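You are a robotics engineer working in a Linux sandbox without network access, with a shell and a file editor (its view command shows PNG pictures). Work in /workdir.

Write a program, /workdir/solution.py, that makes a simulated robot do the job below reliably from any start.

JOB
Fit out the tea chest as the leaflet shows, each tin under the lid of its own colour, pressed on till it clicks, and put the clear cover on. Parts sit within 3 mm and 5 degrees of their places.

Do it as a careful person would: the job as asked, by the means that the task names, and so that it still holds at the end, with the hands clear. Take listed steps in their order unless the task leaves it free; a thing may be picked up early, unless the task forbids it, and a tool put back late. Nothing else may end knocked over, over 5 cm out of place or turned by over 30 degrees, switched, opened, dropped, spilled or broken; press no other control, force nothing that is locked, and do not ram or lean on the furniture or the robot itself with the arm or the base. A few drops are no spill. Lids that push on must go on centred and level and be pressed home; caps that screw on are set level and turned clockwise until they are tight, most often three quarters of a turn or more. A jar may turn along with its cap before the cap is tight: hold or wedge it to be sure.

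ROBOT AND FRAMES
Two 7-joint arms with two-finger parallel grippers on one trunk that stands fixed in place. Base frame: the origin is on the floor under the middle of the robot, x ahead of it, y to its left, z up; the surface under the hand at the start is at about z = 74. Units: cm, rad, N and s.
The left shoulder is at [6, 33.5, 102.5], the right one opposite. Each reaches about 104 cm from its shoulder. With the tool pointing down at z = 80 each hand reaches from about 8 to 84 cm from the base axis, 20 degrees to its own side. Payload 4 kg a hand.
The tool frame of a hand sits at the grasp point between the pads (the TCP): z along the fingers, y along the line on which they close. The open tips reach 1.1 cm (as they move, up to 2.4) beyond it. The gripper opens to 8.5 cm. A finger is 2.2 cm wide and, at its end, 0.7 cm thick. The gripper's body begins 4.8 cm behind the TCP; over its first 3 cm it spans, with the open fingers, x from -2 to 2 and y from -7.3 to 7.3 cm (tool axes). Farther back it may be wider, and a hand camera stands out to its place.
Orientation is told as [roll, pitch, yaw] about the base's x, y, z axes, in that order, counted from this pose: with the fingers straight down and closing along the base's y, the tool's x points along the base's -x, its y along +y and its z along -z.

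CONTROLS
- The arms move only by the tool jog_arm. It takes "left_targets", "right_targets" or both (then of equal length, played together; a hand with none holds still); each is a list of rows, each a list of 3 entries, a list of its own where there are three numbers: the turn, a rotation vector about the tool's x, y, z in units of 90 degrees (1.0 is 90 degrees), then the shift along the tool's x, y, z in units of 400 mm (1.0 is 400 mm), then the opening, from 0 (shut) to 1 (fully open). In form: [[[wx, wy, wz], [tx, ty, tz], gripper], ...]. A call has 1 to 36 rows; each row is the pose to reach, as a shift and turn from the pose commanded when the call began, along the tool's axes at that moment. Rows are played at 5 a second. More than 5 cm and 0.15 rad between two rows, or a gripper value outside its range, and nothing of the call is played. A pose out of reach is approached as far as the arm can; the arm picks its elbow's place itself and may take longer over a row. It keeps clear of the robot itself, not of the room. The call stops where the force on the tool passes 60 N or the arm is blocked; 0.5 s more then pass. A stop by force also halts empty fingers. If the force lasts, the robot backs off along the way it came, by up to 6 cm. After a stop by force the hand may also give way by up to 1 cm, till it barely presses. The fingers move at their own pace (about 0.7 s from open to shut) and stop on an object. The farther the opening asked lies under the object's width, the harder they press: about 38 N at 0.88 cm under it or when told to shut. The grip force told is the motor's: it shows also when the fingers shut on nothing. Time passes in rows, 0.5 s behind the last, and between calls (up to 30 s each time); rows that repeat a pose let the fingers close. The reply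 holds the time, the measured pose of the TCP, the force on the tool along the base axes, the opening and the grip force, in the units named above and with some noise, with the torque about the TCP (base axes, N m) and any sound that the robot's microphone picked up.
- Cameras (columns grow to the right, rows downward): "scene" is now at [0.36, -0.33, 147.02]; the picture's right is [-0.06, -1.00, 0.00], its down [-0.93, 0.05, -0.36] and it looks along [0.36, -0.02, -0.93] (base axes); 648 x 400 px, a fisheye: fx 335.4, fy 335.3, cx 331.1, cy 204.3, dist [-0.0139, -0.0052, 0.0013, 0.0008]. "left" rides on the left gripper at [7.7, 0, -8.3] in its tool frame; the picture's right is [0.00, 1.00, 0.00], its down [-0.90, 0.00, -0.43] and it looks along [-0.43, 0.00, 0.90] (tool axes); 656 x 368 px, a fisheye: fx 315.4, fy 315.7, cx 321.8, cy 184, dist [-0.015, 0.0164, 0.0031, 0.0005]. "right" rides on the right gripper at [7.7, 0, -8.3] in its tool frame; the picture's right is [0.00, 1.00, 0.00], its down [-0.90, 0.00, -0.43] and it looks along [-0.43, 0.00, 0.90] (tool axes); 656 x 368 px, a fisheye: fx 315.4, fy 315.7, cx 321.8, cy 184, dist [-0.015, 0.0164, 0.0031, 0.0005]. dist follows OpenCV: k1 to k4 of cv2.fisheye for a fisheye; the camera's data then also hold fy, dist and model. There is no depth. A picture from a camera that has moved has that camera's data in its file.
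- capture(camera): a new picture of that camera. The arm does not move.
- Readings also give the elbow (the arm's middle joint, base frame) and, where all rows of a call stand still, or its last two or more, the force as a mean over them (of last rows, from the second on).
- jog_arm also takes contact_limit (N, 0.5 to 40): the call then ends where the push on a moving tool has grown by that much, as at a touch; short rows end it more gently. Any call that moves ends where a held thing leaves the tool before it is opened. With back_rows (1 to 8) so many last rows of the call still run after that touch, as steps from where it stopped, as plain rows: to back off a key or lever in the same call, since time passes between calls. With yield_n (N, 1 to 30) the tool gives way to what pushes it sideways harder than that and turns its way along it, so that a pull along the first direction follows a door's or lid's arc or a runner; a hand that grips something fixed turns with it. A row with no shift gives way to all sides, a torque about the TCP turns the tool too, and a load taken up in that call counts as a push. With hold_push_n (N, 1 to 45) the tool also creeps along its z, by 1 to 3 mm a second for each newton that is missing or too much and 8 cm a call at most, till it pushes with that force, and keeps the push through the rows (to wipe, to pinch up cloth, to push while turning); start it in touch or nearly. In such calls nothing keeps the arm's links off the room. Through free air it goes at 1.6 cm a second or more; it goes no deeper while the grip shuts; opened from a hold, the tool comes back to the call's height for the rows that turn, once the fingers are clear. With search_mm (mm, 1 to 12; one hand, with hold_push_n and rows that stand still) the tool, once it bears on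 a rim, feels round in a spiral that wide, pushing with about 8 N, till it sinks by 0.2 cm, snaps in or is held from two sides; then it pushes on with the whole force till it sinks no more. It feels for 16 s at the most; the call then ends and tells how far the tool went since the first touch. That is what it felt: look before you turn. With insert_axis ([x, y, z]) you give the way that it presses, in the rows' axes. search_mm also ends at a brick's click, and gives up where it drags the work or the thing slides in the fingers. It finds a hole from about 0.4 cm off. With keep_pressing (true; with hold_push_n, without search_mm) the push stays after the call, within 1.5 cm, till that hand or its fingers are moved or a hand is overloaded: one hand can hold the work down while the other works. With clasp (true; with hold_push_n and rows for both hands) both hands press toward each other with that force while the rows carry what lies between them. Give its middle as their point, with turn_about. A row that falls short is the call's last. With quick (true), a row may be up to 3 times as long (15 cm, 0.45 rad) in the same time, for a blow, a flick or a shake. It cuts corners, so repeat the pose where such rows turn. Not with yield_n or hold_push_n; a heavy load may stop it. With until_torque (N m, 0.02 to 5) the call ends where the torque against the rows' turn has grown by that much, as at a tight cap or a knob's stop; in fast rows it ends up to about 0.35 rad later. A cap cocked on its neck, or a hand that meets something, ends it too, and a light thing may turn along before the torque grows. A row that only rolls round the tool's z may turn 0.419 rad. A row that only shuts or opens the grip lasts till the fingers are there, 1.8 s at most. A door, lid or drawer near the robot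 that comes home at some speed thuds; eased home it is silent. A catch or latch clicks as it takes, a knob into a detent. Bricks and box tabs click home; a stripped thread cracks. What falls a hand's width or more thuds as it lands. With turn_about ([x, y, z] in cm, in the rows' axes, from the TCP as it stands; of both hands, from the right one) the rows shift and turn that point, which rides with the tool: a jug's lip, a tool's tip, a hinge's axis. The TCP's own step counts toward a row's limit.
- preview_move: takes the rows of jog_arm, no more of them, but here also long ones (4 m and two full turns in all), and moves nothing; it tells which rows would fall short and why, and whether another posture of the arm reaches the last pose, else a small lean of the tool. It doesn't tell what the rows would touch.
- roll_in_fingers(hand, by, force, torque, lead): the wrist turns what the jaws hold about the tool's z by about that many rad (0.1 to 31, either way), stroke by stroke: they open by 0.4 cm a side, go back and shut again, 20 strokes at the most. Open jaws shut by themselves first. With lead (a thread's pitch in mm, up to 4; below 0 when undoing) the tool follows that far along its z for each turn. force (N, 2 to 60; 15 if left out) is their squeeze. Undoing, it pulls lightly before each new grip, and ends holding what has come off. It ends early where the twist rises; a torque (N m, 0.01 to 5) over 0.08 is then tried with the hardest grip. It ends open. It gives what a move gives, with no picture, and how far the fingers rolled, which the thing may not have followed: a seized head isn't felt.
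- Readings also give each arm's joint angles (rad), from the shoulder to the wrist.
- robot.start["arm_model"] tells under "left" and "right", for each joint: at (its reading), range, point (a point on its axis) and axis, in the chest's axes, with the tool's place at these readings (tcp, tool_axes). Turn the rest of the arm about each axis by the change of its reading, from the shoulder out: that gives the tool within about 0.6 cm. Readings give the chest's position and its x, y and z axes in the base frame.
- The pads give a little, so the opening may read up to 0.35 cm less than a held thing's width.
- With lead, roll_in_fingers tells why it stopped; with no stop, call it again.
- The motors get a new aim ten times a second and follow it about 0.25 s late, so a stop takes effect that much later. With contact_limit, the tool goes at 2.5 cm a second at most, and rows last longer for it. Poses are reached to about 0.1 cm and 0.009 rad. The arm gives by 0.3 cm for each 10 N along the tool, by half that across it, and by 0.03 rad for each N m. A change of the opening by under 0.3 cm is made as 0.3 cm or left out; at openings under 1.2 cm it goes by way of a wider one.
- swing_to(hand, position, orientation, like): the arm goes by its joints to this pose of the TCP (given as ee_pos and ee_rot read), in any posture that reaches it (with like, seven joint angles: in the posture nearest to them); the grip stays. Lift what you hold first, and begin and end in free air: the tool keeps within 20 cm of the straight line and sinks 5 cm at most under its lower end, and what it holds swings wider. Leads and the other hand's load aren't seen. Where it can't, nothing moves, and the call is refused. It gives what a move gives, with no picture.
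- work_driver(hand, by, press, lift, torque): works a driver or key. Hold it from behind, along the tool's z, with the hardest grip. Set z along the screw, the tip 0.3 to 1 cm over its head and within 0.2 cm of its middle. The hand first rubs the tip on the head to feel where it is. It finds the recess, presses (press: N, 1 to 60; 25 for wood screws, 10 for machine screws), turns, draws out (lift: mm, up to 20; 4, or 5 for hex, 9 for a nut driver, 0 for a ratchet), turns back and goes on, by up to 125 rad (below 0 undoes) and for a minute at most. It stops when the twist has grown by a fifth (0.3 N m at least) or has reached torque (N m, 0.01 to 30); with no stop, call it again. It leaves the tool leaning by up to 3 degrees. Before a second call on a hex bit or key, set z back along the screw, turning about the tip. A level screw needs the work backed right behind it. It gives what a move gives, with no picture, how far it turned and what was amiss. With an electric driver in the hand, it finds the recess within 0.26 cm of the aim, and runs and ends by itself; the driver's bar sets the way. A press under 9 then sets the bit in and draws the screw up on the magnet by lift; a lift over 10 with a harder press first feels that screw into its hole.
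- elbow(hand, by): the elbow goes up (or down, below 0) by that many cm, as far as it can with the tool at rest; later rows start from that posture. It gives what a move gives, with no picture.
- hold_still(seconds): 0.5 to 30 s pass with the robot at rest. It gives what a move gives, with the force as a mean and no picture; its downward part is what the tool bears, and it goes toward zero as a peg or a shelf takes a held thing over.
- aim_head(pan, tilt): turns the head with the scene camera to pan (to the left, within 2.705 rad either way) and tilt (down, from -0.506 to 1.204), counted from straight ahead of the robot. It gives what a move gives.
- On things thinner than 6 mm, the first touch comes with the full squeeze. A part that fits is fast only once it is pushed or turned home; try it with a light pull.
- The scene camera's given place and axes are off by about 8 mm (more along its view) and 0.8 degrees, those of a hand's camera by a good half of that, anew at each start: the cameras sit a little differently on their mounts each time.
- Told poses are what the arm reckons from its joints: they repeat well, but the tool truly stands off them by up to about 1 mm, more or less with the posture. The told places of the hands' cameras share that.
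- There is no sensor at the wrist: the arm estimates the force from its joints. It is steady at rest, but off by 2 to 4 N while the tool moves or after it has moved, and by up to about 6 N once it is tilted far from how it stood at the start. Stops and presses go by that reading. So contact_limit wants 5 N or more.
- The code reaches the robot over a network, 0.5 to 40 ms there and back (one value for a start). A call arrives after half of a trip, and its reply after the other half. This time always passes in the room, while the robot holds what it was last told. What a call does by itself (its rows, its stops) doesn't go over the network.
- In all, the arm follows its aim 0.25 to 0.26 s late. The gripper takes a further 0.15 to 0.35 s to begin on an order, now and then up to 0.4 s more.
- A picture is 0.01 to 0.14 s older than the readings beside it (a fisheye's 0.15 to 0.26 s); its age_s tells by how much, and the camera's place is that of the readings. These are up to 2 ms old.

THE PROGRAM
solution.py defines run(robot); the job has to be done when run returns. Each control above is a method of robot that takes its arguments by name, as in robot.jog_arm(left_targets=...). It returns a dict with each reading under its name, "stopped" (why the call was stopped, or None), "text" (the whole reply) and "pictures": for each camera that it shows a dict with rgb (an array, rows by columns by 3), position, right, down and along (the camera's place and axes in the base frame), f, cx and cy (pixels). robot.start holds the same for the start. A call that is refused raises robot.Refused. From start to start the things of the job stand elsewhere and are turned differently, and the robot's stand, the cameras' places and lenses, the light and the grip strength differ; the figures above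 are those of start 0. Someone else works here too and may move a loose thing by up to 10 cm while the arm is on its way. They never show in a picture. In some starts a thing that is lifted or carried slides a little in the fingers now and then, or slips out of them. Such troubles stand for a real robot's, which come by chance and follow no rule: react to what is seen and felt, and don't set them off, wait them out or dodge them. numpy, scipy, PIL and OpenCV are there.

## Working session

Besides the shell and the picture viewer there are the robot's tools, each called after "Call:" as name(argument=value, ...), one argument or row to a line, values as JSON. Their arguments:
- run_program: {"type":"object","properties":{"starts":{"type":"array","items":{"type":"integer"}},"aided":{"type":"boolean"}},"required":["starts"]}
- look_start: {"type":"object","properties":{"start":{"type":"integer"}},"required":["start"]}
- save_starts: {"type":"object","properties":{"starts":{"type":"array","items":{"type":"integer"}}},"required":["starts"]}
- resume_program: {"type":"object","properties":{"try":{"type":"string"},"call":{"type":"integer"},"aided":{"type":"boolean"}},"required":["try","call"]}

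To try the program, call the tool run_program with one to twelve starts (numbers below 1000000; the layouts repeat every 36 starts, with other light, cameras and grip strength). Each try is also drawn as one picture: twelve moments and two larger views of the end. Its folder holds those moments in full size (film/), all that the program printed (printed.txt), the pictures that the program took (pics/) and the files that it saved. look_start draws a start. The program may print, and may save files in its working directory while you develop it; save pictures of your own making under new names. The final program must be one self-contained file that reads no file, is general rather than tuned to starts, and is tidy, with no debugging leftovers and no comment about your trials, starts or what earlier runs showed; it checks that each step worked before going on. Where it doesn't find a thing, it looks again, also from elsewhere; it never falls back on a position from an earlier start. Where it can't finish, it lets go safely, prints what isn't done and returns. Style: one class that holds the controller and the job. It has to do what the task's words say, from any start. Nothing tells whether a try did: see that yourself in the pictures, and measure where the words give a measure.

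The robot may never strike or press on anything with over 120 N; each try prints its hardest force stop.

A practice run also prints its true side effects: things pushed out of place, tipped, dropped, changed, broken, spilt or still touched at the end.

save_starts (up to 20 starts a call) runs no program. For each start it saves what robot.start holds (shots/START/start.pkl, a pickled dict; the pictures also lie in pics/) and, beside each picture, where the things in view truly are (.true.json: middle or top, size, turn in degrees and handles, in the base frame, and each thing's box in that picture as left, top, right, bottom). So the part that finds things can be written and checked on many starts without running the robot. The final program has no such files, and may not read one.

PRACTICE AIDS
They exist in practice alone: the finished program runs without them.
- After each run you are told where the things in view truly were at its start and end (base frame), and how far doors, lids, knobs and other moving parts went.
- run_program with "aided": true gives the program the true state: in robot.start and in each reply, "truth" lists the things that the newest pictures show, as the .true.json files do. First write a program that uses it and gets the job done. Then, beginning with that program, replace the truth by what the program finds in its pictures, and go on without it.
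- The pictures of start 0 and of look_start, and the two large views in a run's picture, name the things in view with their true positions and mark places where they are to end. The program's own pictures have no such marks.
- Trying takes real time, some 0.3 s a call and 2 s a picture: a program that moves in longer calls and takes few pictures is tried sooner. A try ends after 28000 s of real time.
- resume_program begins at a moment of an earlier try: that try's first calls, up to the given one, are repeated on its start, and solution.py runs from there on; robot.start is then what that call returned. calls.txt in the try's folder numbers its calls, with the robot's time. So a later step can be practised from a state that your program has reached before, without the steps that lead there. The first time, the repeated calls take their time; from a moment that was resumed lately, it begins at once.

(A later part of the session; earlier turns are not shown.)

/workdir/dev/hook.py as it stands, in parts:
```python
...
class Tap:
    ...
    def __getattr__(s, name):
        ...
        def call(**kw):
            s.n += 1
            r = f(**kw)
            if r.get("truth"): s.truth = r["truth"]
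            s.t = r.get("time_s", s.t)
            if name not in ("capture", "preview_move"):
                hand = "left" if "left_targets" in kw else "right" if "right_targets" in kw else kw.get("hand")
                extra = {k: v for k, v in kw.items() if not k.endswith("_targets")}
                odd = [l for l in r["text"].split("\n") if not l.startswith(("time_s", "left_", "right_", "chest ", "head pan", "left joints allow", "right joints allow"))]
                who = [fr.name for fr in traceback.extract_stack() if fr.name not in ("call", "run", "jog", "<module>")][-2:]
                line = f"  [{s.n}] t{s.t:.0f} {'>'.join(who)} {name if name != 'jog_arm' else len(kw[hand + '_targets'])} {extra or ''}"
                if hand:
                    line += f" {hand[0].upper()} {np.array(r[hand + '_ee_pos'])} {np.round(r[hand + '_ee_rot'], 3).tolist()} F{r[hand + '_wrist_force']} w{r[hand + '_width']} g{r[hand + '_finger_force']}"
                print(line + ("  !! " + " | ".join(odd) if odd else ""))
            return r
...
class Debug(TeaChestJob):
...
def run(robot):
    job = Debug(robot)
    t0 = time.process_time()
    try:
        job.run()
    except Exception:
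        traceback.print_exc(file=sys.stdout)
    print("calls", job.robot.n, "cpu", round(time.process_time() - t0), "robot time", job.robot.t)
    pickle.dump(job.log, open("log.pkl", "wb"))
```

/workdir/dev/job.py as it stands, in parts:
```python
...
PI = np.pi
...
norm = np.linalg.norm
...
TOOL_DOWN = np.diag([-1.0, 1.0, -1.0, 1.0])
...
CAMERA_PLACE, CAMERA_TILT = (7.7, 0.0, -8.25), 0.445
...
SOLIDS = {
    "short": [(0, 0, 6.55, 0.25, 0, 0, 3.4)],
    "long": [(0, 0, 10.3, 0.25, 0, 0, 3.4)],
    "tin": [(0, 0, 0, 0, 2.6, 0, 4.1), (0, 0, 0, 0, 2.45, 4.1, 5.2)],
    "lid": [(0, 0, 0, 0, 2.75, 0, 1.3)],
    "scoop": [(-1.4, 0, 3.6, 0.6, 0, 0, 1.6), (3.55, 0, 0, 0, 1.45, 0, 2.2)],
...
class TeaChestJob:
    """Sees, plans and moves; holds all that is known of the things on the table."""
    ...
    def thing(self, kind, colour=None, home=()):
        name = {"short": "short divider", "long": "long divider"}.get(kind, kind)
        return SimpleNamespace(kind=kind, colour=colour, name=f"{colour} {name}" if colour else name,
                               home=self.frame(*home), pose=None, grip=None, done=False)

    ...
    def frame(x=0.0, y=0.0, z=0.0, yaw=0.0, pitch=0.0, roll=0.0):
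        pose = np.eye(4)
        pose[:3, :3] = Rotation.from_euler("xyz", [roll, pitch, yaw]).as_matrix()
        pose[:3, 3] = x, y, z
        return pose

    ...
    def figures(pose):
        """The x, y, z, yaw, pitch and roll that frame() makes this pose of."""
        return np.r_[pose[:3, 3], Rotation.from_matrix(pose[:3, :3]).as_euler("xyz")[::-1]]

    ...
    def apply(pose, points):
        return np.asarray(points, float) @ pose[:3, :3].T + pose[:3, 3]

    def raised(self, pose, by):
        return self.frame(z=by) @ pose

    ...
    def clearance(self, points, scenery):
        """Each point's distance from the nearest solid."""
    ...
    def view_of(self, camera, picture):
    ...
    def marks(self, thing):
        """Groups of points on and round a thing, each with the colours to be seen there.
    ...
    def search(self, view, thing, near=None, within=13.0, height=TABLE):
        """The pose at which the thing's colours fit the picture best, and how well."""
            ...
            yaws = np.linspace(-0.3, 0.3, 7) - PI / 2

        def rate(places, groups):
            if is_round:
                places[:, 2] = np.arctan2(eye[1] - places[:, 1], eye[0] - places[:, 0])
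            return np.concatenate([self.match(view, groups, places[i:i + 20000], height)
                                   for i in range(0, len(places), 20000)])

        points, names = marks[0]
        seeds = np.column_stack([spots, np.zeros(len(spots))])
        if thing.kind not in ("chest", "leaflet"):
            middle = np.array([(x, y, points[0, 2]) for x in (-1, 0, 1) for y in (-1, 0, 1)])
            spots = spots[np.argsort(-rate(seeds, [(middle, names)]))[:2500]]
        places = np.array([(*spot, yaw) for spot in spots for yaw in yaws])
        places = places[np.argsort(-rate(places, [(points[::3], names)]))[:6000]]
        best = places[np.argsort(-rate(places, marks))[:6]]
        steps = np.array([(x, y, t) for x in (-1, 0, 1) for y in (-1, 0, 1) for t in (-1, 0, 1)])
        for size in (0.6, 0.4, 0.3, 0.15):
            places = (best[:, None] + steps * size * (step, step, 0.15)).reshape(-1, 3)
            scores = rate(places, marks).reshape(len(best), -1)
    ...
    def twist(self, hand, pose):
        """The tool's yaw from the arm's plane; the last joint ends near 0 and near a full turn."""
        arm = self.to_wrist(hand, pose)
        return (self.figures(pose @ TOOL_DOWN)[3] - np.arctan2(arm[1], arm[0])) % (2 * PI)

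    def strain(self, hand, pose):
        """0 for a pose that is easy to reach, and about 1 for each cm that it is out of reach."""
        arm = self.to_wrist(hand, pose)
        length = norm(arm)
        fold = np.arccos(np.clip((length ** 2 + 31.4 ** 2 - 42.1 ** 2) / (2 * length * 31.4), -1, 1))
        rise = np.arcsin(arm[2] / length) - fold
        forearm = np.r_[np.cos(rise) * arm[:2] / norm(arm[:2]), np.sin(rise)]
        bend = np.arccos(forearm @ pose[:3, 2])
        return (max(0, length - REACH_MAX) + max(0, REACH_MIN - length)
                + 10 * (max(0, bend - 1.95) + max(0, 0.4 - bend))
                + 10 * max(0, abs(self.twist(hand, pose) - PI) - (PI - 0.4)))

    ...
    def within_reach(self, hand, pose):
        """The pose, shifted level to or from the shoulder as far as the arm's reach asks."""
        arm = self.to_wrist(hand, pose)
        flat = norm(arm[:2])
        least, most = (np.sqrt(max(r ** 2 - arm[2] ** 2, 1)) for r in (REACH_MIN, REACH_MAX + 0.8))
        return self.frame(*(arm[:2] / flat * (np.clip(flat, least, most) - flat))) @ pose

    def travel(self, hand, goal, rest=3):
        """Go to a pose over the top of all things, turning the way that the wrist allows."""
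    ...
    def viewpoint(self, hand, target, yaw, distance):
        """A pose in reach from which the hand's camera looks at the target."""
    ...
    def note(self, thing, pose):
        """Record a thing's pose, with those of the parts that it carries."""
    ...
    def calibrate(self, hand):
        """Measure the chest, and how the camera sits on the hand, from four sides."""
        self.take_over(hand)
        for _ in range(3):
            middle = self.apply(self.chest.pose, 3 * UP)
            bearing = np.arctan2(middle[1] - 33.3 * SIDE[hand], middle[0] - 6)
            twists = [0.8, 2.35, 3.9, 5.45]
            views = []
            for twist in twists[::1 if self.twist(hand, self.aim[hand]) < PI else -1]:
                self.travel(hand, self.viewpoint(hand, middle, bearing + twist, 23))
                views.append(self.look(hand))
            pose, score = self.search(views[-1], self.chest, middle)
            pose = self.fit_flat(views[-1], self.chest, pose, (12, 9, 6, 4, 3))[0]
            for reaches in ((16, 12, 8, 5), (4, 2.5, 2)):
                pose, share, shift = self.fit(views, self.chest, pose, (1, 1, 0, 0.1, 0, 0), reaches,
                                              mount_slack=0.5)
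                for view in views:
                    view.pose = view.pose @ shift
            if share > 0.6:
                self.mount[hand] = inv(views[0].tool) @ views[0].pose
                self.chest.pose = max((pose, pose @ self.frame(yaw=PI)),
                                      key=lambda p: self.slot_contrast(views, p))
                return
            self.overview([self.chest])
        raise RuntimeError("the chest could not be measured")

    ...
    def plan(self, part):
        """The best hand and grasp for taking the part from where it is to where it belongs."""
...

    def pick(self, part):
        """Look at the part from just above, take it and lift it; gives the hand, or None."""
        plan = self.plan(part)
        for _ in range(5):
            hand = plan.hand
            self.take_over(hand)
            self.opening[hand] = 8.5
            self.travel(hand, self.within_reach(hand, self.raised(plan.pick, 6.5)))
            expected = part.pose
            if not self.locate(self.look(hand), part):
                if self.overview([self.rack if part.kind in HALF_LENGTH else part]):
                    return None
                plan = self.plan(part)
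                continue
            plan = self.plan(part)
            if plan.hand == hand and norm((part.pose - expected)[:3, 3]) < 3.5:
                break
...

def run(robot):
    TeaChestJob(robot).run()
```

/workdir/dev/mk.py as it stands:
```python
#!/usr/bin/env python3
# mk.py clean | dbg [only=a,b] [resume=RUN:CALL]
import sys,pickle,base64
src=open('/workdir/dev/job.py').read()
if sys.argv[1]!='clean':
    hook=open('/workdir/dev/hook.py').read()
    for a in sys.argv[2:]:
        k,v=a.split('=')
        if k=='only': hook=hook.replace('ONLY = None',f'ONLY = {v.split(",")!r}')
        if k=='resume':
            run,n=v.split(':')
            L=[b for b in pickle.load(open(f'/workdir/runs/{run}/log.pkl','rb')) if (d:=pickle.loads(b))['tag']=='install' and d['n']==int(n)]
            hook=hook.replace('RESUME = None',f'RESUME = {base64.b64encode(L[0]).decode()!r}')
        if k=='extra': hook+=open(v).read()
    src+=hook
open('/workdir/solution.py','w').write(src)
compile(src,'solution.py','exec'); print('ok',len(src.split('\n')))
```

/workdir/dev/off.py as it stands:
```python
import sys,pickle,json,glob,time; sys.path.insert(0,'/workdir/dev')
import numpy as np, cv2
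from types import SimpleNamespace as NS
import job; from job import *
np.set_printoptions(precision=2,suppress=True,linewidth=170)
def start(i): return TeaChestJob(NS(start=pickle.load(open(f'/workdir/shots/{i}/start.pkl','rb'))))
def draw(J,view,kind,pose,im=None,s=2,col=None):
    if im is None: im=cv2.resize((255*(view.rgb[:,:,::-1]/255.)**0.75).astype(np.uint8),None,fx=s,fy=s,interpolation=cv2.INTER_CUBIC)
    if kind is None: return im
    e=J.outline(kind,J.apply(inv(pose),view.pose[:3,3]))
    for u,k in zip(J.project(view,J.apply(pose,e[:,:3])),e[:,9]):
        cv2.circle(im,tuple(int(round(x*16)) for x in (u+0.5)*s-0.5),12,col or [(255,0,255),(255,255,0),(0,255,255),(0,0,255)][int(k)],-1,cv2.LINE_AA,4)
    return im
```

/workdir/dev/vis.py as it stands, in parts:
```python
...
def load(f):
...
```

View /workdir/dev/a.png

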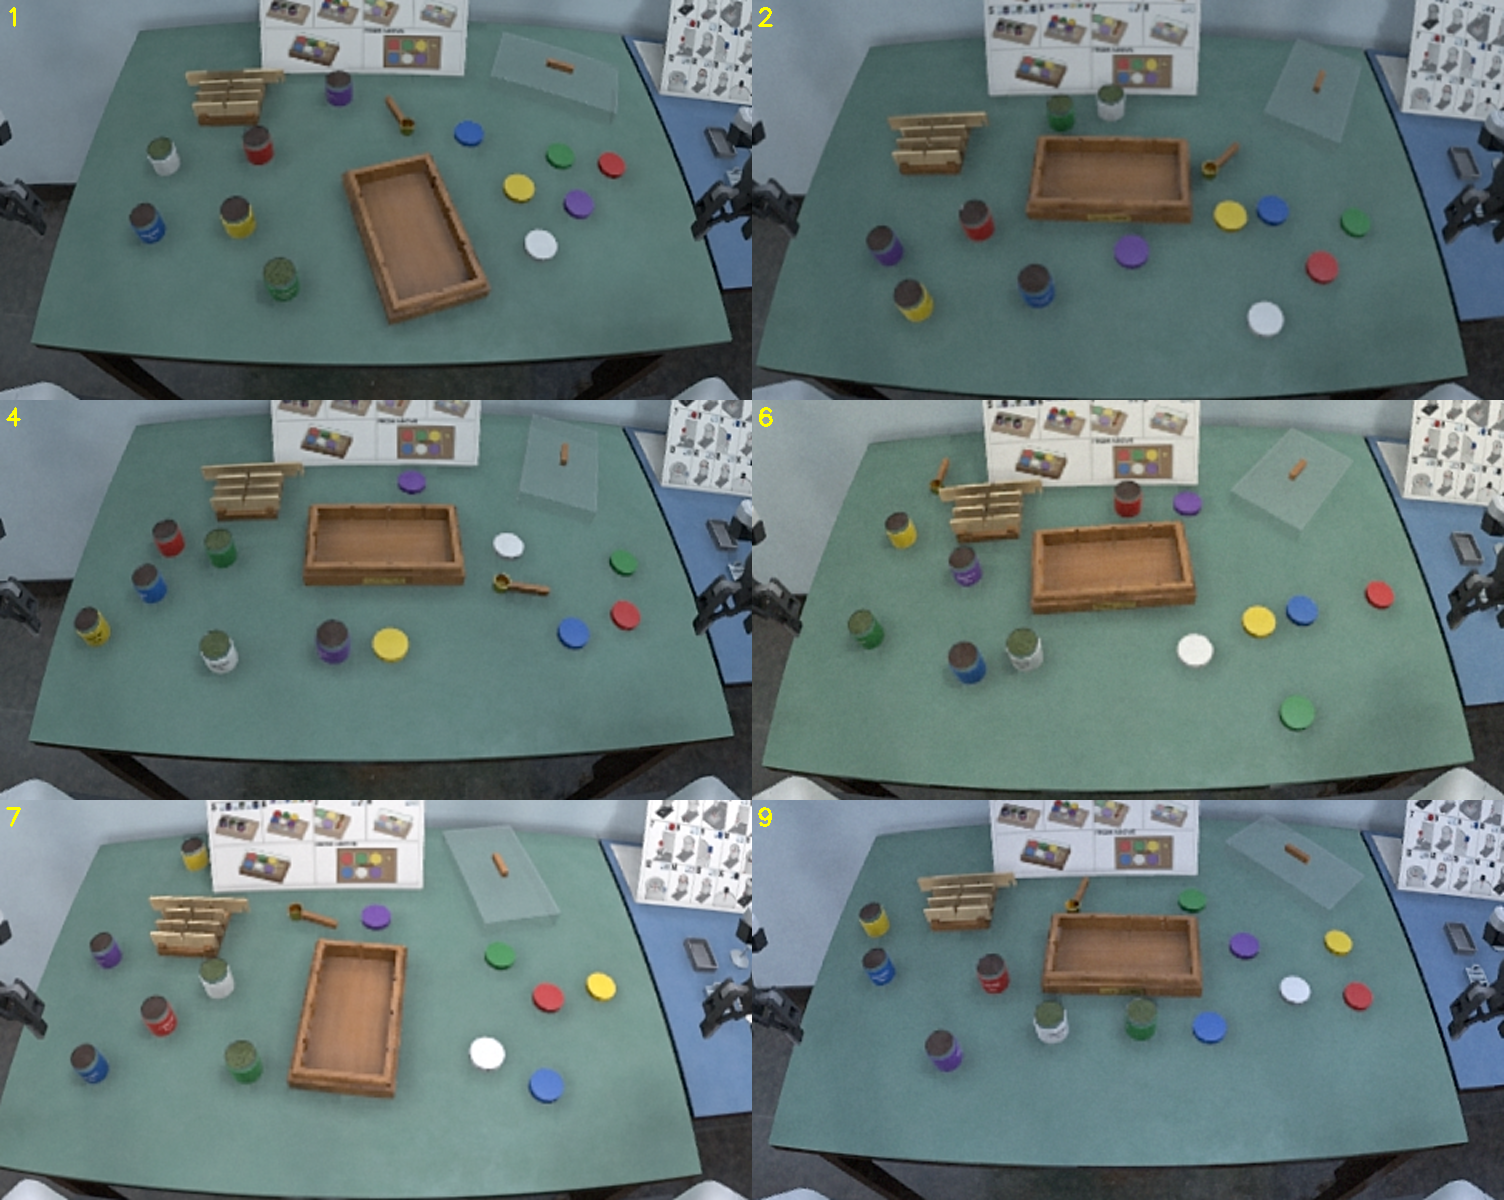

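```bash
cd /workdir && python3 - <<'E'
p='/workdir/dev/job.py'; s=open(p).read()
s=s.replace('''        points, names = marks[0]
        seeds = np.column_stack([spots, np.zeros(len(spots))])
        if thing.kind not in ("chest", "leaflet"):
''','''        if thing.kind in ("rack", "scoop", "cover"):
            wooden = [(t.pose, SOLIDS[t.kind]) for t in (self.chest, self.rack)
                      if t.pose is not None and t is not thing]
            room = self.clearance(np.insert(spots, 2, height + 0.3, axis=1), wooden)
            spots = spots[room > (0 if thing.kind == "scoop" else 4)]
        points, names = marks[0]
        seeds = np.column_stack([spots, np.zeros(len(spots))])
        if thing.kind not in ("chest", "leaflet"):
''')
s=s.replace('''            for twist in twists[::1 if self.twist(hand, self.aim[hand]) < PI else -1]:
                self.travel(hand, self.viewpoint(hand, middle, bearing + twist, 23))
''','''            for twist in twists[::1 if self.twist(hand, self.aim[hand]) < PI else -1]:
                aside = self.apply(self.frame(*middle, bearing + twist), (0, 6 * np.sin(2 * twist), 0))
                self.travel(hand, self.viewpoint(hand, aside, bearing + twist, 23))
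''')
s=s.replace('''            self.travel(hand, self.within_reach(hand, self.raised(plan.pick, 6.5)))
            expected''','''            self.travel(hand, self.lookout(hand, plan.pick))
            expected''')
s=s.replace('''    def pick(self, part):''','''    def lookout(self, hand, pick):
        """A pose a little over this one from which the camera sees a thing there from the side."""
        pose = self.raised(pick, 6.5)
        away = self.frame(yaw=self.figures(pick @ TOOL_DOWN)[3])[:3, 0]
        offset = (pick[:3, :3] @ CAMERA_PLACE) @ away
        return self.within_reach(hand, self.frame(*away * min(0, -7 - offset)) @ pose)

    def pick(self, part):''')
s=s.replace("max(0, 0.4 - bend)","max(0, 0.25 - bend)")
open(p,'w').write(s)
p='/workdir/dev/hook.py'; s=open(p).read()
s=s.replace('''def run(robot):
    job = Debug(robot)
''','''def run(robot):
    import io
    out, sys.stdout = sys.stdout, io.StringIO()
    job = Debug(robot)
''')
s=s.replace('''    pickle.dump(job.log, open("log.pkl", "wb"))
''','''    pickle.dump(job.log, open("log.pkl", "wb"))
    text, sys.stdout = sys.stdout.getvalue(), out
    open("log.txt", "w").write(text)
    print("\\n".join(l for l in text.split("\\n") if l and not l.startswith((" ", "==="))) [-500:])
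''')
open(p,'w').write(s)
E
cat >> dev/off.py <<'E'
import os
def logs(run):
    """snapshots of a run; looks get .view and .J"""
    d=f'/workdir/runs/{run}'; L=[pickle.loads(b) for b in pickle.load(open(d+'/log.pkl','rb'))]
    files=[f for f in sorted(glob.glob(d+'/pics/*.png')) if not os.path.basename(f).startswith('000')]
    looks=[l for l in L if l['tag']=='look']
    for l,f in zip(looks[::-1],files[::-1]): l['file']=f
    return L
def revive(l,cls=None):
    J=TeaChestJob.__new__(cls or TeaChestJob); J.__dict__.update(pickle.loads(pickle.dumps(l['job']))); J.state=l['state']; J.truth=l['truth']
    if 'file' not in l: return J
    return J,J.view_of(l['camera'],dict(l['lens'],rgb=cv2.imread(l['file'])[:,:,::-1]))
def at(run,n): return revive([l for l in logs(run) if l['tag']=='look' and l['n']==n][0])
E
cat > dev/t6.py <<'E'
from off import *
for run in sys.argv[1:]:
    L=[l for l in logs(run) if l['tag']=='look' and l['camera']=='scene']
    J,v=revive(L[0]); T={t['name']:t for t in L[0]['truth']}; out=[]
    for th in [J.chest,J.rack,J.scoop,J.cover]:
        p,s=J.search(v,th); J.note(th,p); f=J.figures(p)
        n={'chest':'tea chest','scoop':'tea scoop','cover':'clear chest cover','rack':'long divider'}.get(th.kind)
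        if th.kind=='rack': f=J.figures(p@J.frame(0,4.5))
        e=norm(f[:2]-T[n]['centre'][:2]); dy=(np.degrees(f[3])-T[n]['yaw']-(90 if th.kind=='scoop' else 0)+90)%180-90
        out.append(f"{th.name}:{s:.2f}/{e:.1f}/{dy:.0f}"+('!!' if e>3 else ''))
    print(run,' '.join(out))
E
cd dev && python3 t6.py 007_start0 $(cd ../runs; ls -d 008*)
```

```text
007_start0 chest:0.78/1.6/0 rack:0.82/1.1/1 scoop:0.77/1.7/-9 cover:0.91/1.6/4
008_start1 chest:0.77/0.6/0 rack:0.84/0.5/-1 scoop:0.83/0.8/1 cover:0.92/1.7/6
008_start10 chest:0.78/1.3/-0 rack:0.85/1.1/-0 scoop:0.85/1.1/1 cover:0.91/1.0/2
008_start11 chest:0.77/0.4/0 rack:0.86/0.9/-0 scoop:0.81/0.8/2 cover:0.93/0.2/2
008_start2 chest:0.78/0.8/-0 rack:0.87/0.4/0 scoop:0.78/0.9/0 cover:0.75/1.5/-3
008_start3 chest:0.78/0.7/-0 rack:0.82/1.1/1 scoop:0.78/0.6/7 cover:0.94/0.2/3
008_start4 chest:0.78/1.0/0 rack:0.83/1.9/-0 scoop:0.81/1.5/-1 cover:0.78/36.9/73!!
008_start5 chest:0.74/0.6/-1 rack:0.82/1.0/-3 scoop:0.63/0.6/9 cover:0.87/1.4/-2
008_start6 chest:0.78/1.2/1 rack:0.78/1.3/2 scoop:0.80/1.0/-1 cover:0.85/2.7/5
008_start7 chest:0.79/0.4/-1 rack:0.85/0.6/-0 scoop:0.79/0.8/1 cover:0.89/1.0/-4
008_start8 chest:0.76/1.7/0 rack:0.82/1.8/3 scoop:0.84/2.5/0 cover:0.94/2.3/-5
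008_start9 chest:0.76/1.3/0 rack:0.83/1.9/-3 scoop:0.72/0.9/-2 cover:0.96/0.7/-3
```

```bash
cd /workdir && python3 - <<'E'
p='/workdir/dev/job.py'; s=open(p).read()
s=s.replace("for t in (self.chest, self.rack)\n                      if t.pose","for t in (self.chest, self.rack, self.scoop)\n                      if t.pose")
s=s.replace('(0 if thing.kind == "scoop" else 4)','{"scoop": 0, "rack": 3, "cover": 5.5}[thing.kind]')
open(p,'w').write(s)
E
cd dev && python3 t6.py 008_start4 008_start2 008_start6; cd ..; dev/mk.py dbg
```

```text
008_start4 chest:0.78/1.0/0 rack:0.83/1.9/-0 scoop:0.81/1.5/-1 cover:0.77/2.3/5
008_start2 chest:0.78/0.8/-0 rack:0.87/0.4/0 scoop:0.78/0.9/0 cover:0.75/1.5/-3
008_start6 chest:0.78/1.2/1 rack:0.78/1.3/2 scoop:0.80/1.0/-1 cover:0.85/2.7/5
ok 1035
```

Call:
run_program(
  starts=[0],
  aided=true,
)

```text
start 0: the program ran to its end; ended at 442 s after 248 calls; force stops 0; side effects: tc scoop is still touched; picture: runs/009_start0/film.png
truly, at the start (base frame, cm): tea chest middle [50.7, 1.6, 76.1], turned -79.0 degrees; short divider middle [61.6, 26.9, 77.5], turned -91.0 degrees; short divider middle [64.6, 26.8, 77.5], turned -91.0 degrees; short divider middle [67.6, 26.8, 77.5], turned -91.0 degrees; long divider middle [70.6, 26.7, 77.5], turned -91.0 degrees; red tea tin middle [56.4, 53.4, 76.6], turned -93.0 degrees; green tea tin middle [30.5, 16.1, 76.6], turned 10.0 degrees; yellow tea tin middle [28.3, 40.9, 76.6], turned 19.0 degrees; blue tea tin middle [50.2, 34.6, 76.6], turned -108.0 degrees; white tea tin middle [54.9, 22.3, 76.6], turned 67.0 degrees; purple tea tin middle [56.4, 44.7, 76.6], turned 112.0 degrees; tea scoop middle [69.8, 6.8, 75.1], turned -161.0 degrees; clear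 chest cover middle [79.7, -35.8, 77.0], turned 78.0 degrees; red tin lid middle [45.9, -39.9, 74.6], turned -133.0 degrees; green tin lid middle [62.5, -49.6, 74.6], turned 58.0 degrees; yellow tin lid middle [41.2, -23.0, 74.6], turned 61.0 degrees
truly, at the end (base frame, cm): tea chest middle [50.6, 1.5, 76.1], turned -79.0 degrees; short divider middle [49.4, 7.1, 76.4], turned -169.0 degrees; short divider middle [50.8, 0.7, 76.4], turned -169.0 degrees; short divider middle [52.1, -5.7, 76.4], turned -169.0 degrees; long divider middle [50.2, 3.5, 76.4], turned -78.0 degrees; red tea tin middle [52.3, 11.1, 77.3], turned -156.0 degrees; green tea tin middle [53.3, 4.7, 77.3], turned 13.0 degrees; yellow tea tin middle [54.7, -1.8, 77.3], turned -41.0 degrees; blue tea tin middle [45.7, 9.7, 77.3], turned -146.0 degrees; white tea tin middle [46.9, 3.4, 77.3], turned 42.0 degrees; purple tea tin middle [48.3, -3.0, 77.3], turned 54.0 degrees; tea scoop middle [34.4, 47.0, 96.2], turned -90.0 degrees; clear chest cover middle [79.7, -35.8, 77.0], turned 78.0 degrees; red tin lid middle [52.3, 11.1, 79.6], turned -85.0 degrees; green tin lid middle [53.3, 4.7, 79.6], turned 119.0 degrees; yellow tin lid middle [54.7, -1.8, 79.6], turned 78.0 degrees
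Stopped: the scoop could not be put in its place
Not done: scoop, cover
calls 248 cpu 17 robot time 441.8
```

```bash
cd /workdir; grep -nE "^===|!!|Stopped|Trace" runs/009_start0/log.txt | cut -c1-260
```

```text
54:=== short divider (call 26)
72:  [36] t74 place>move 11 {'contact_limit': 8} L [49.53  7.06 79.05] [0.002, -0.002, -2.943] F[0.3, 0.2, 1.8] w0.48 g35.2  !! stopped in row 11 (left hand): the force on the tool changed by as much as was asked; the commanded pose now lies on the row's line,
75:=== short divider (call 38)
96:=== short divider (call 50)
114:  [60] t116 place>move 11 {'contact_limit': 8} L [51.96 -5.73 79.05] [-0.005, 0.004, -2.946] F[0.0, 1.1, 1.4] w0.48 g35.3  !! stopped in row 11 (left hand): the force on the tool changed by as much as was asked; the commanded pose now lies on the row's lin
117:=== long divider (call 62)
135:  [72] t137 place>move 11 {'contact_limit': 8} L [49.85  5.08 78.86] [-0.004, 0.098, -1.375] F[-0.2, -0.4, 1.9] w0.48 g35.2  !! stopped in row 11 (left hand): the force on the tool changed by as much as was asked; the commanded pose now lies on the row's l
138:=== red tin (call 74)
156:  [84] t159 place>move 11 {'contact_limit': 8} L [51.83 11.11 81.  ] [-0.002, 0.002, 2.56] F[-0.6, -0.1, 1.4] w4.88 g31.3  !! stopped in row 11 (left hand): the force on the tool changed by as much as was asked; the commanded pose now lies on the row's lin
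159:=== green tin (call 86)
177:  [96] t178 place>move 11 {'contact_limit': 8} L [53.13  4.68 80.99] [0.0, 0.007, 2.555] F[-1.3, -0.7, 1.3] w4.84 g31.1  !! stopped in row 11 (left hand): the force on the tool changed by as much as was asked; the commanded pose now lies on the row's line,
180:=== yellow tin (call 98)
198:  [108] t200 place>move 11 {'contact_limit': 8} L [54.73 -1.96 81.06] [0.0, -0.095, 2.552] F[0.2, -0.2, 1.5] w4.84 g30.8  !! stopped in row 11 (left hand): the force on the tool changed by as much as was asked; the commanded pose now lies on the row's line
201:=== blue tin (call 110)
219:  [120] t220 place>move 11 {'contact_limit': 8} L [45.59  9.67 80.9 ] [0.001, 0.0, 2.553] F[-1.2, 0.3, 1.4] w4.88 g31.4  !! stopped in row 11 (left hand): the force on the tool changed by as much as was asked; the commanded pose now lies on the row's line,
222:=== white tin (call 122)
240:  [132] t239 place>move 11 {'contact_limit': 8} L [46.8   3.38 81.01] [0.002, 0.016, 2.552] F[-1.5, 0.5, 0.4] w4.88 g31.4  !! stopped in row 11 (left hand): the force on the tool changed by as much as was asked; the commanded pose now lies on the row's lin
243:=== purple tin (call 134)
261:  [144] t261 place>move 11 {'contact_limit': 8} L [48.06 -3.01 81.  ] [-0.002, 0.002, 2.55] F[-0.7, -0.4, 1.2] w4.88 g31.3  !! stopped in row 11 (left hand): the force on the tool changed by as much as was asked; the commanded pose now lies on the row's li
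264:=== red lid (call 146)
286:  [158] t286 install>place 8 {'hold_push_n': 28} R [52.35 11.2  81.22] [0.002, 0.016, -2.161] F[-7.2, -6.3, 27.5] w5.52 g34.2  !! heard: snap
289:=== green lid (call 160)
309:  [170] t309 place>move 5 {'contact_limit': 8} R [53.3   4.68 81.29] [-0.002, 0.003, -2.157] F[-0.4, 0.6, 0.4] w5.52 g33.8  !! stopped in row 5 (right hand): the force on the tool changed by as much as was asked; the commanded pose now lies on the row's li
310:  [171] t312 install>place 8 {'hold_push_n': 28} R [53.41  4.82 81.08] [0.002, 0.014, -2.156] F[-5.9, -4.8, 26.2] w5.52 g34.3  !! heard: snap
313:=== yellow lid (call 173)
333:  [183] t332 place>move 5 {'contact_limit': 8} R [54.5  -1.9  81.36] [0.003, 0.004, -2.162] F[0.0, 0.8, 0.8] w5.52 g34.6  !! stopped in row 5 (right hand): the force on the tool changed by as much as was asked; the commanded pose now lies on the row's line
334:  [184] t334 install>place 8 {'hold_push_n': 28} R [54.64 -1.84 81.14] [0.007, 0.014, -2.162] F[-7.0, -4.8, 27.6] w5.52 g35.5  !! heard: snap
337:=== blue lid (call 186)
357:  [196] t353 place>move 5 {'contact_limit': 8} R [45.66  9.69 81.28] [0.001, -0.004, -2.152] F[0.7, 0.5, 1.3] w5.52 g34.1  !! stopped in row 5 (right hand): the force on the tool changed by as much as was asked; the commanded pose now lies on the row's lin
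358:  [197] t355 install>place 8 {'hold_push_n': 28} R [45.71  9.78 81.11] [0.002, 0.005, -2.15] F[-5.3, -6.2, 28.6] w5.52 g34.6  !! heard: snap
361:=== white lid (call 199)
381:  [209] t376 place>move 5 {'contact_limit': 8} R [46.84  3.37 81.3 ] [0.002, -0.003, -2.154] F[0.2, 1.0, 1.6] w5.48 g33.1  !! stopped in row 5 (right hand): the force on the tool changed by as much as was asked; the commanded pose now lies on the row's lin
382:  [210] t378 install>place 8 {'hold_push_n': 28} R [46.99  3.47 81.06] [0.009, 0.005, -2.154] F[-5.0, -5.4, 27.0] w5.48 g33.6  !! heard: snap
385:=== purple lid (call 212)
405:  [222] t396 place>move 5 {'contact_limit': 8} R [48.15 -3.06 81.34] [0.002, -0.005, -2.157] F[0.3, 0.2, 0.7] w5.52 g35.5  !! stopped in row 5 (right hand): the force on the tool changed by as much as was asked; the commanded pose now lies on the row's lin
406:  [223] t398 install>place 8 {'hold_push_n': 28} R [48.27 -2.97 81.17] [0.004, 0.003, -2.157] F[-4.8, -4.2, 26.4] w5.52 g35.4  !! heard: snap
409:=== scoop (call 225)
428:  [236] t423 place>move 11 {'contact_limit': 8} L [49.78 -8.84 79.66] [0.0, -0.012, -2.942] F[-2.0, 0.6, 0.1] w1.2 g32.1  !! stopped in row 7 (left hand): the force on the tool changed by as much as was asked; the commanded pose now lies on the row's line,
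436:  [241] t430 place>move 11 {'contact_limit': 8} L [50.06 -8.98 80.01] [0.005, -0.009, -2.943] F[-0.6, -0.5, 1.8] w1.2 g30.8  !! stopped in row 6 (left hand): the force on the tool changed by as much as was asked; the commanded pose now lies on the row's li
444:  [246] t436 place>move 11 {'contact_limit': 8} L [49.98 -8.95 80.02] [-0.004, -0.007, -2.941] F[-1.7, 0.4, 1.3] w1.2 g30.6  !! stopped in row 6 (left hand): the force on the tool changed by as much as was asked; the commanded pose now lies on the row's li
446:Stopped: the scoop could not be put in its place
```

```bash
cd /workdir && sed -i 's/line + ("  !! " + " | ".join(odd) if odd else "")/line + ("  !! " + " | ".join(odd).split("; the commanded")[0].replace("the force on the tool changed by as much as was asked", "touch") + "".join(" | " + o for o in odd[1:] if o.startswith("heard")) if odd else "")/' dev/hook.py; sed -n '117,137p;264,312p;409,437p' runs/009_start0/log.txt | sed 's/the force on the tool changed.*/touch/' | cut -c1-200
```

```text
=== long divider (call 62)
    plan long divider left cost 1.2 pick (70.78 28.73 80.14 | -91.3 0.0 0.0)
  [63] t122 pick>travel 16  L [70.7  28.76 86.5 ] [-0.001, -0.005, -1.597] F[-1.9, 0.2, 0.0] w8.52 g0.1
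  [64] look left (pick)
    search rack 0.92 (65.92 26.16 74.00 | -91.3 0.0 0.0)
    fit long divider 0.96 (70.56 26.59 75.80 | -91.3 0.0 0.0) err[-0.04 -0.11  0.  ] -0.3deg
    fit long divider 0.96 (70.56 26.58 75.80 | -91.4 0.0 0.0) err[-0.04 -0.12  0.  ] -0.4deg
    plan long divider left cost 1.9 pick (70.60 28.29 80.13 | -91.4 5.7 0.0)
  [65] t124 pick>move 4  L [70.52 28.31 82.82] [-0.003, 0.098, -1.593] F[-0.4, 0.0, 0.4] w1.88 g0.1
  [66] t126 pick>move 6 {'contact_limit': 10} L [70.57 28.33 79.98] [-0.003, 0.098, -1.593] F[-1.6, 0.1, 1.4] w1.88 g0.0
  [67] t128 pick>set_opening 2  L [70.56 28.33 79.97] [-0.003, 0.098, -1.593] F[-1.4, 0.2, 1.2] w0.48 g34.9
  [68] t129 pick>move 3  L [70.57 28.26 81.99] [-0.003, 0.098, -1.593] F[0.0, 0.5, -0.4] w0.48 g35.1
  [69] t132 place>travel 16  L [49.89  5.05 84.83] [-0.005, 0.096, -1.373] F[0.6, -1.0, 1.1] w0.48 g35.0
  [70] look left (place)
    fit long divider 1.00 (50.23 3.33 80.67 | -78.9 -0.2 -0.3) err[ 0.04 -0.06 -0.03] 0.1deg
    fit chest 0.99 (50.62 1.53 74.00 | -78.7 0.0 0.0) err[ 0.02 -0.07  0.  ] 0.3deg
    fit chest 0.98 (50.62 1.53 74.00 | -78.7 0.0 0.0) err[ 0.02 -0.07  0.  ] 0.3deg
  [71] t134 place>move 4  L [49.82  5.11 82.81] [-0.005, 0.096, -1.373] F[-0.8, 0.4, 0.3] w0.48 g35.2
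  [72] t137 place>move 11 {'contact_limit': 8} L [49.85  5.08 78.86] [-0.004, 0.098, -1.375] F[-0.2, -0.4, 1.9] w0.48 g35.2  !! stopped in row 11 (left hand): touch
  [73] t138 release>set_opening 2  L [49.88  5.09 78.86] [-0.003, 0.098, -1.368] F[-0.4, -1.1, 0.8] w1.48 g0.0
  [74] t139 release>move 3  L [49.85  5.01 82.38] [-0.001, 0.096, -1.37] F[-1.2, 0.3, -1.2] w1.48 g0.1
=== red lid (call 146)
    plan red lid right cost 0.5 pick (44.52 -39.16 76.26 | -177.6 0.0 0.0)
  [147] t267 park>travel 19  L [31.83 47.02 97.93] [0.003, -0.003, 3.142] F[-1.0, -1.1, -0.2] w5.88 g0.0
  [148] t270 pick>travel 10  R [ 44.53 -39.14  82.84] [-0.005, 0.0, -3.102] F[0.4, 0.0, -0.5] w8.52 g0.0
  [149] look right (pick)
    search red lid 0.99 (46.16 -39.84 74.00 | 8.7 0.0 0.0) err[0.26 0.06 0.05]
    fit red lid 0.87 (45.89 -39.98 74.00 | 8.7 0.0 0.0) err[-0.01 -0.08  0.05]
    fit red lid 0.96 (45.90 -39.97 74.00 | 8.7 0.0 0.0) err[ 0.   -0.07  0.05]
    plan red lid right cost 0.5 pick (45.90 -39.97 76.26 | -171.3 0.0 0.0)
  [150] t272 pick>move 5  R [ 45.99 -39.97  79.03] [-0.004, 0.007, -2.988] F[-0.3, 1.2, -0.1] w7.12 g0.1
  [151] t273 pick>move 6 {'contact_limit': 10} R [ 45.98 -39.94  76.38] [-0.004, 0.007, -2.988] F[-0.7, 1.0, -1.4] w7.12 g0.2
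  [152] t275 pick>set_opening 2  R [ 45.98 -39.93  76.37] [-0.004, 0.007, -2.988] F[-0.8, 1.0, -1.3] w5.52 g33.6
  [153] t276 pick>move 3  R [ 45.96 -39.95  78.42] [-0.004, 0.007, -2.988] F[1.0, 0.1, -0.8] w5.52 g33.3
  [154] t281 place>travel 21  R [50.48  8.43 86.  ] [0.002, 0.003, -2.161] F[-0.8, 0.2, -0.2] w5.52 g33.7
  [155] look right (place)
    fit red lid 0.81 (50.46 8.37 83.65 | -123.8 -0.0 0.2) err[ 0.06 -0.03 -0.  ]
    fit chest 0.98 (50.64 1.56 74.00 | -78.7 0.0 0.0) err[ 0.04 -0.04  0.  ] 0.3deg
    fit chest 0.97 (50.64 1.56 74.00 | -78.7 0.0 0.0) err[ 0.04 -0.04  0.  ] 0.3deg
    fit red tin 0.68 (52.07 10.98 74.75 | 146.3 0.0 0.0) err[ 0.07 -0.02  0.05]
    fit red tin 0.68 (52.08 10.99 74.75 | 146.3 0.0 0.0) err[ 0.08 -0.01  0.05]
  [156] t282 place>move 6  R [52.21 11.04 82.95] [0.002, 0.003, -2.161] F[-1.5, 1.3, -0.8] w5.52 g33.7
  [157] t284 place>move 5 {'contact_limit': 8} R [52.24 11.08 81.38] [0.0, 0.005, -2.161] F[-2.1, -1.3, 5.4] w5.52 g33.8
  [158] t286 install>place 8 {'hold_push_n': 28} R [52.35 11.2  81.22] [0.002, 0.016, -2.161] F[-7.2, -6.3, 27.5] w5.52 g34.2  !! heard: snap
  [159] t288 release>set_opening 2  R [52.33 11.15 81.24] [0.002, 0.018, -2.161] F[-0.4, 0.5, -0.4] w6.52 g0.1
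  [160] t289 release>move 3  R [52.25 11.08 82.83] [0.0, 0.007, -2.161] F[0.5, 1.0, -1.1] w6.52 g0.1
=== green lid (call 160)
    plan green lid right cost 0.7 pick (61.80 -49.12 76.26 | -174.4 0.0 0.0)
  [161] t295 pick>travel 23  R [ 61.87 -49.13  82.78] [0.002, 0.002, -3.044] F[-1.6, 1.4, 0.0] w8.52 g0.0
  [162] look right (pick)
    search green lid 1.00 (63.04 -49.64 74.00 | 10.8 0.0 0.0) err[ 0.54 -0.04  0.05]
    fit green lid 0.92 (62.51 -49.64 74.00 | 10.8 0.0 0.0) err[ 0.01 -0.04  0.05]
    fit green lid 0.91 (62.51 -49.64 74.00 | 10.8 0.0 0.0) err[ 0.01 -0.04  0.05]
    plan green lid right cost 0.7 pick (62.51 -49.64 76.26 | 175.8 0.0 0.0)
  [163] t296 pick>move 4  R [ 62.52 -49.65  78.93] [0.002, 0.0, 3.065] F[0.1, 0.7, -1.1] w7.12 g0.0
  [164] t298 pick>move 6 {'contact_limit': 10} R [ 62.57 -49.67  76.28] [0.002, 0.0, 3.066] F[-0.5, 0.5, -0.3] w7.12 g0.0
  [165] t300 pick>set_opening 2  R [ 62.57 -49.66  76.27] [0.002, 0.0, 3.066] F[-0.4, 0.5, -0.4] w5.52 g33.8
  [166] t301 pick>move 3  R [ 62.52 -49.66  78.38] [0.002, 0.0, 3.066] F[0.8, 1.3, -0.6] w5.52 g33.6
  [167] t306 place>travel 23  R [51.78  2.11 85.67] [0.004, -0.002, -2.157] F[0.5, 1.6, -0.1] w5.52 g34.1
  [168] look right (place)
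    fit green lid 0.68 (51.76 2.02 83.41 | -123.6 -0.3 0.3) err[ 0.05  0.02 -0.04]
    fit chest 0.94 (50.64 1.58 74.00 | -78.7 0.0 0.0) err[ 0.04 -0.02  0.  ] 0.3deg
    fit chest 0.93 (50.64 1.59 74.00 | -78.7 0.0 0.0) err[ 0.04 -0.01  0.  ] 0.3deg
    fit green tin 0.82 (53.26 4.63 74.75 | 146.3 0.0 0.0) err[0.06 0.03 0.05]
    fit green tin 0.75 (53.26 4.64 74.75 | 146.3 0.0 0.0) err[0.06 0.04 0.05]
  [169] t308 place>move 6  R [53.29  4.69 82.65] [-0.002, 0.003, -2.157] F[0.1, 1.8, -1.3] w5.52 g34.2
  [170] t309 place>move 5 {'contact_limit': 8} R [53.3   4.68 81.29] [-0.002, 0.003, -2.157] F[-0.4, 0.6, 0.4] w5.52 g33.8  !! stopped in row 5 (right hand): touch
  [171] t312 install>place 8 {'hold_push_n': 28} R [53.41  4.82 81.08] [0.002, 0.014, -2.156] F[-5.9, -4.8, 26.2] w5.52 g34.3  !! heard: snap
  [172] t314 release>set_opening 2  R [53.39  4.78 81.11] [0.002, 0.014, -2.156] F[0.4, 1.1, -1.0] w6.52 g0.2
  [173] t315 release>move 3  R [53.37  4.72 82.76] [-0.002, 0.004, -2.156] F[0.7, -0.2, -1.7] w6.52 g0.0
=== scoop (call 225)
    plan scoop left cost 1.2 pick (67.84 10.10 76.95 | 100.1 0.0 0.0)
  [226] t406 park>travel 18  R [ 31.91 -47.01  98.  ] [-0.004, -0.002, 3.136] F[0.0, 0.3, -0.8] w6.52 g0.1
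  [227] t410 pick>travel 20  L [67.59 10.06 83.36] [0.007, 0.0, 1.752] F[-1.3, -0.5, -0.4] w8.52 g0.1
  [228] look left (pick)
    search scoop 0.94 (69.56 7.28 74.00 | -68.7 0.0 0.0) err[-0.24  0.48  0.  ] 2.3deg
    fit scoop 0.86 (69.72 6.78 74.00 | -71.1 0.0 0.0) err[-0.08 -0.02  0.  ] -0.1deg
    fit scoop 0.89 (69.73 6.77 74.00 | -71.1 0.0 0.0) err[-0.07 -0.03  0.  ] -0.1deg
    plan scoop left cost 1.1 pick (68.92 9.13 76.95 | 108.9 0.0 0.0)
  [229] t412 pick>move 5  L [68.73  9.14 79.08] [0.002, 0.0, 1.902] F[-1.3, -1.0, -0.3] w3.44 g0.0
  [230] t414 pick>move 5 {'contact_limit': 10} L [68.71  9.13 76.83] [0.002, 0.0, 1.902] F[-0.5, -0.5, -0.3] w3.44 g0.0
  [231] t415 pick>set_opening 2  L [68.71  9.13 76.84] [0.002, 0.0, 1.902] F[-0.8, -0.9, -0.2] w1.2 g31.6
  [232] t416 pick>move 3  L [68.68  9.13 78.8 ] [0.004, 0.0, 1.902] F[-1.2, -0.6, -1.2] w1.2 g31.7
  [233] t420 place>travel 18  L [49.95 -8.92 83.57] [0.002, -0.003, -2.943] F[-0.1, 0.0, 0.7] w1.2 g31.6
  [234] look left (place)
    fit scoop 0.77 (52.52 -8.45 80.87 | 11.1 -0.3 -0.1) err[ 0.01 -0.05  0.17] 0.1deg
    fit chest 0.98 (50.63 1.54 74.00 | -78.8 0.0 0.0) err[ 0.03 -0.06  0.  ] 0.2deg
    fit chest 0.96 (50.63 1.54 74.00 | -78.9 0.0 0.0) err[ 0.03 -0.06  0.  ] 0.1deg
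  [235] t422 place>move 4  L [49.79 -8.93 81.41] [0.0, -0.011, -2.942] F[0.0, -2.1, 0.6] w1.2 g31.5
  [236] t423 place>move 11 {'contact_limit': 8} L [49.78 -8.84 79.66] [0.0, -0.012, -2.942] F[-2.0, 0.6, 0.1] w1.2 g32.1  !! stopped in row 7 (left hand): touch
  [237] t425 place>move 4  L [50.05 -8.94 81.92] [0.0, -0.011, -2.942] F[-0.5, -0.7, -1.2] w1.2 g31.7
  [238] t426 place>travel 6  L [50.05 -8.96 83.43] [0.0, -0.011, -2.942] F[-0.8, -0.5, 0.3] w1.2 g31.8
  [239] look left (place)
    fit scoop 0.80 (52.60 -8.48 80.71 | 11.2 0.2 -0.0) err[-0.    0.02  0.11] 0.2deg truetilt 1
    fit chest 0.98 (50.59 1.52 74.00 | -78.7 0.0 0.0) err[-0.01  0.02  0.  ] 0.3deg
    fit chest 0.98 (50.59 1.52 74.00 | -78.7 0.0 0.0) err[-0.01  0.02  0.  ] 0.3deg
  [240] t428 place>move 4  L [50.05 -8.98 81.41] [0.0, -0.011, -2.942] F[-0.4, 0.6, 0.8] w1.2 g31.6
  [241] t430 place>move 11 {'contact_limit': 8} L [50.06 -8.98 80.01] [0.005, -0.009, -2.943] F[-0.6, -0.5, 1.8] w1.2 g30.8  !! stopped in row 6 (left hand): touch
  [242] t431 place>move 3  L [50.03 -8.93 81.86] [-0.004, -0.007, -2.943] F[-0.1, -1.7, -1.0] w1.2 g31.2
```

View /workdir/runs/009_start0/film.png

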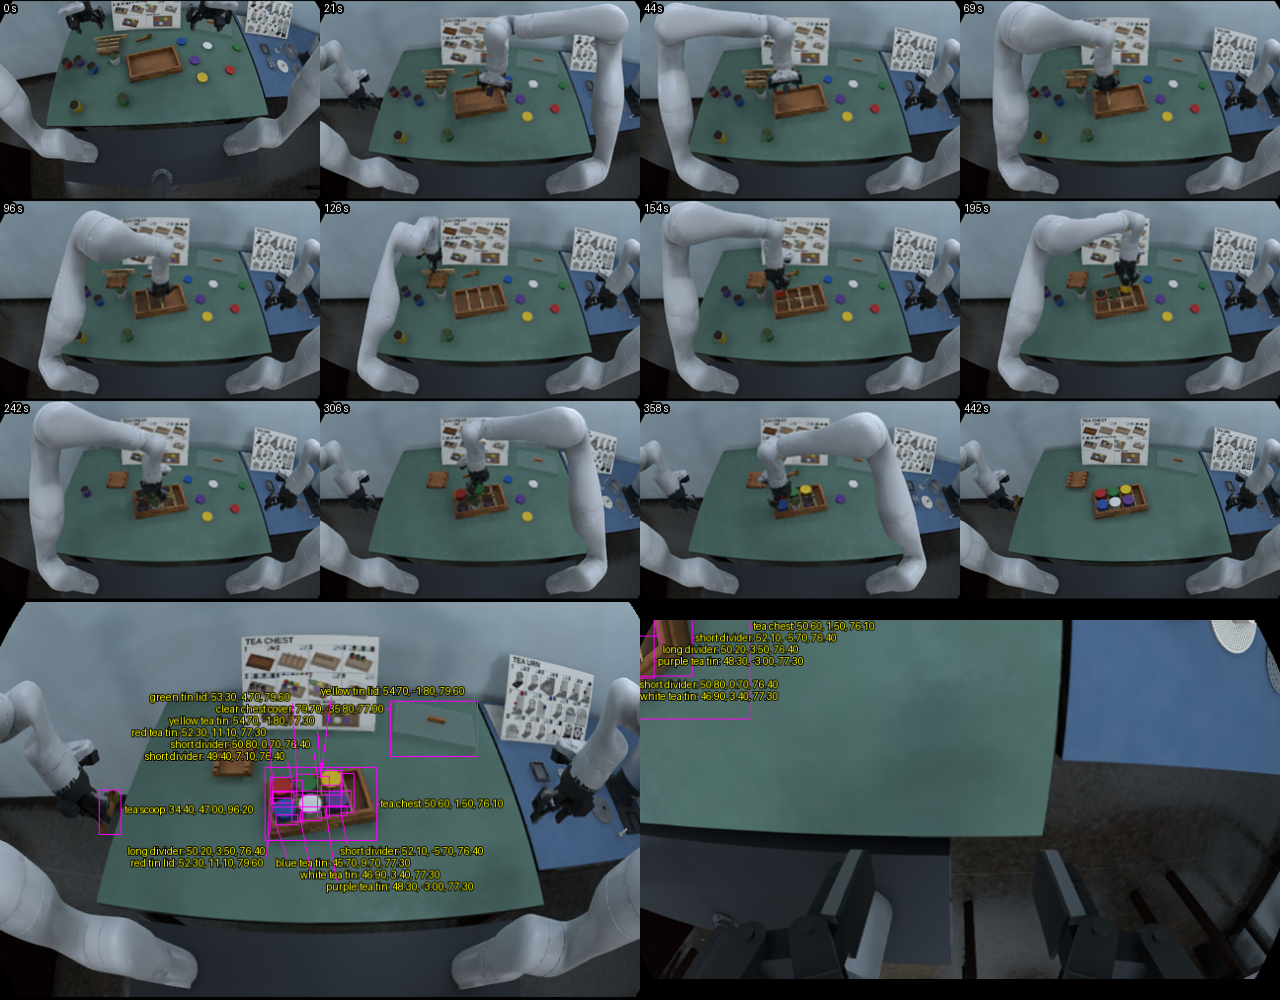

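```bash
cd /workdir && python3 - <<'E'
import pickle,cv2,numpy as np
ims=[]
for n in ('leaf_a','leaf_b'):
    d=pickle.load(open(f'runs/005_start0/{n}.pkl','rb')); im=d['pic']['rgb'][:,:,::-1]
    ims.append(cv2.resize(im,None,fx=2,fy=2,interpolation=cv2.INTER_CUBIC))
cv2.imwrite('dev/a.png',np.vstack(ims))
E
python3 -c "
import json; d=json.load(open('/workdir/shots/0/pics/000_scene.true.json')); print(d.keys()); print([t for t in d['things'] if 'scoop' in t['name'] or 'cover' in t['name']])"
```

```text
dict_keys(['time_s', 'things'])
[{'name': 'tea scoop', 'centre': [69.8, 6.8, 75.1], 'size': [2.9, 10.0, 2.2], 'yaw': -161.0, 'tilt': 0, 'foot_top_z': [74.0, 76.2], 'box': [274, 66, 309, 84]}, {'name': 'clear chest cover', 'centre': [79.7, -35.8, 77.0], 'size': [26.9, 15.7, 6.0], 'yaw': 78.0, 'tilt': 0, 'foot_top_z': [74.0, 80.0], 'box': [382, 24, 472, 78]}]
```

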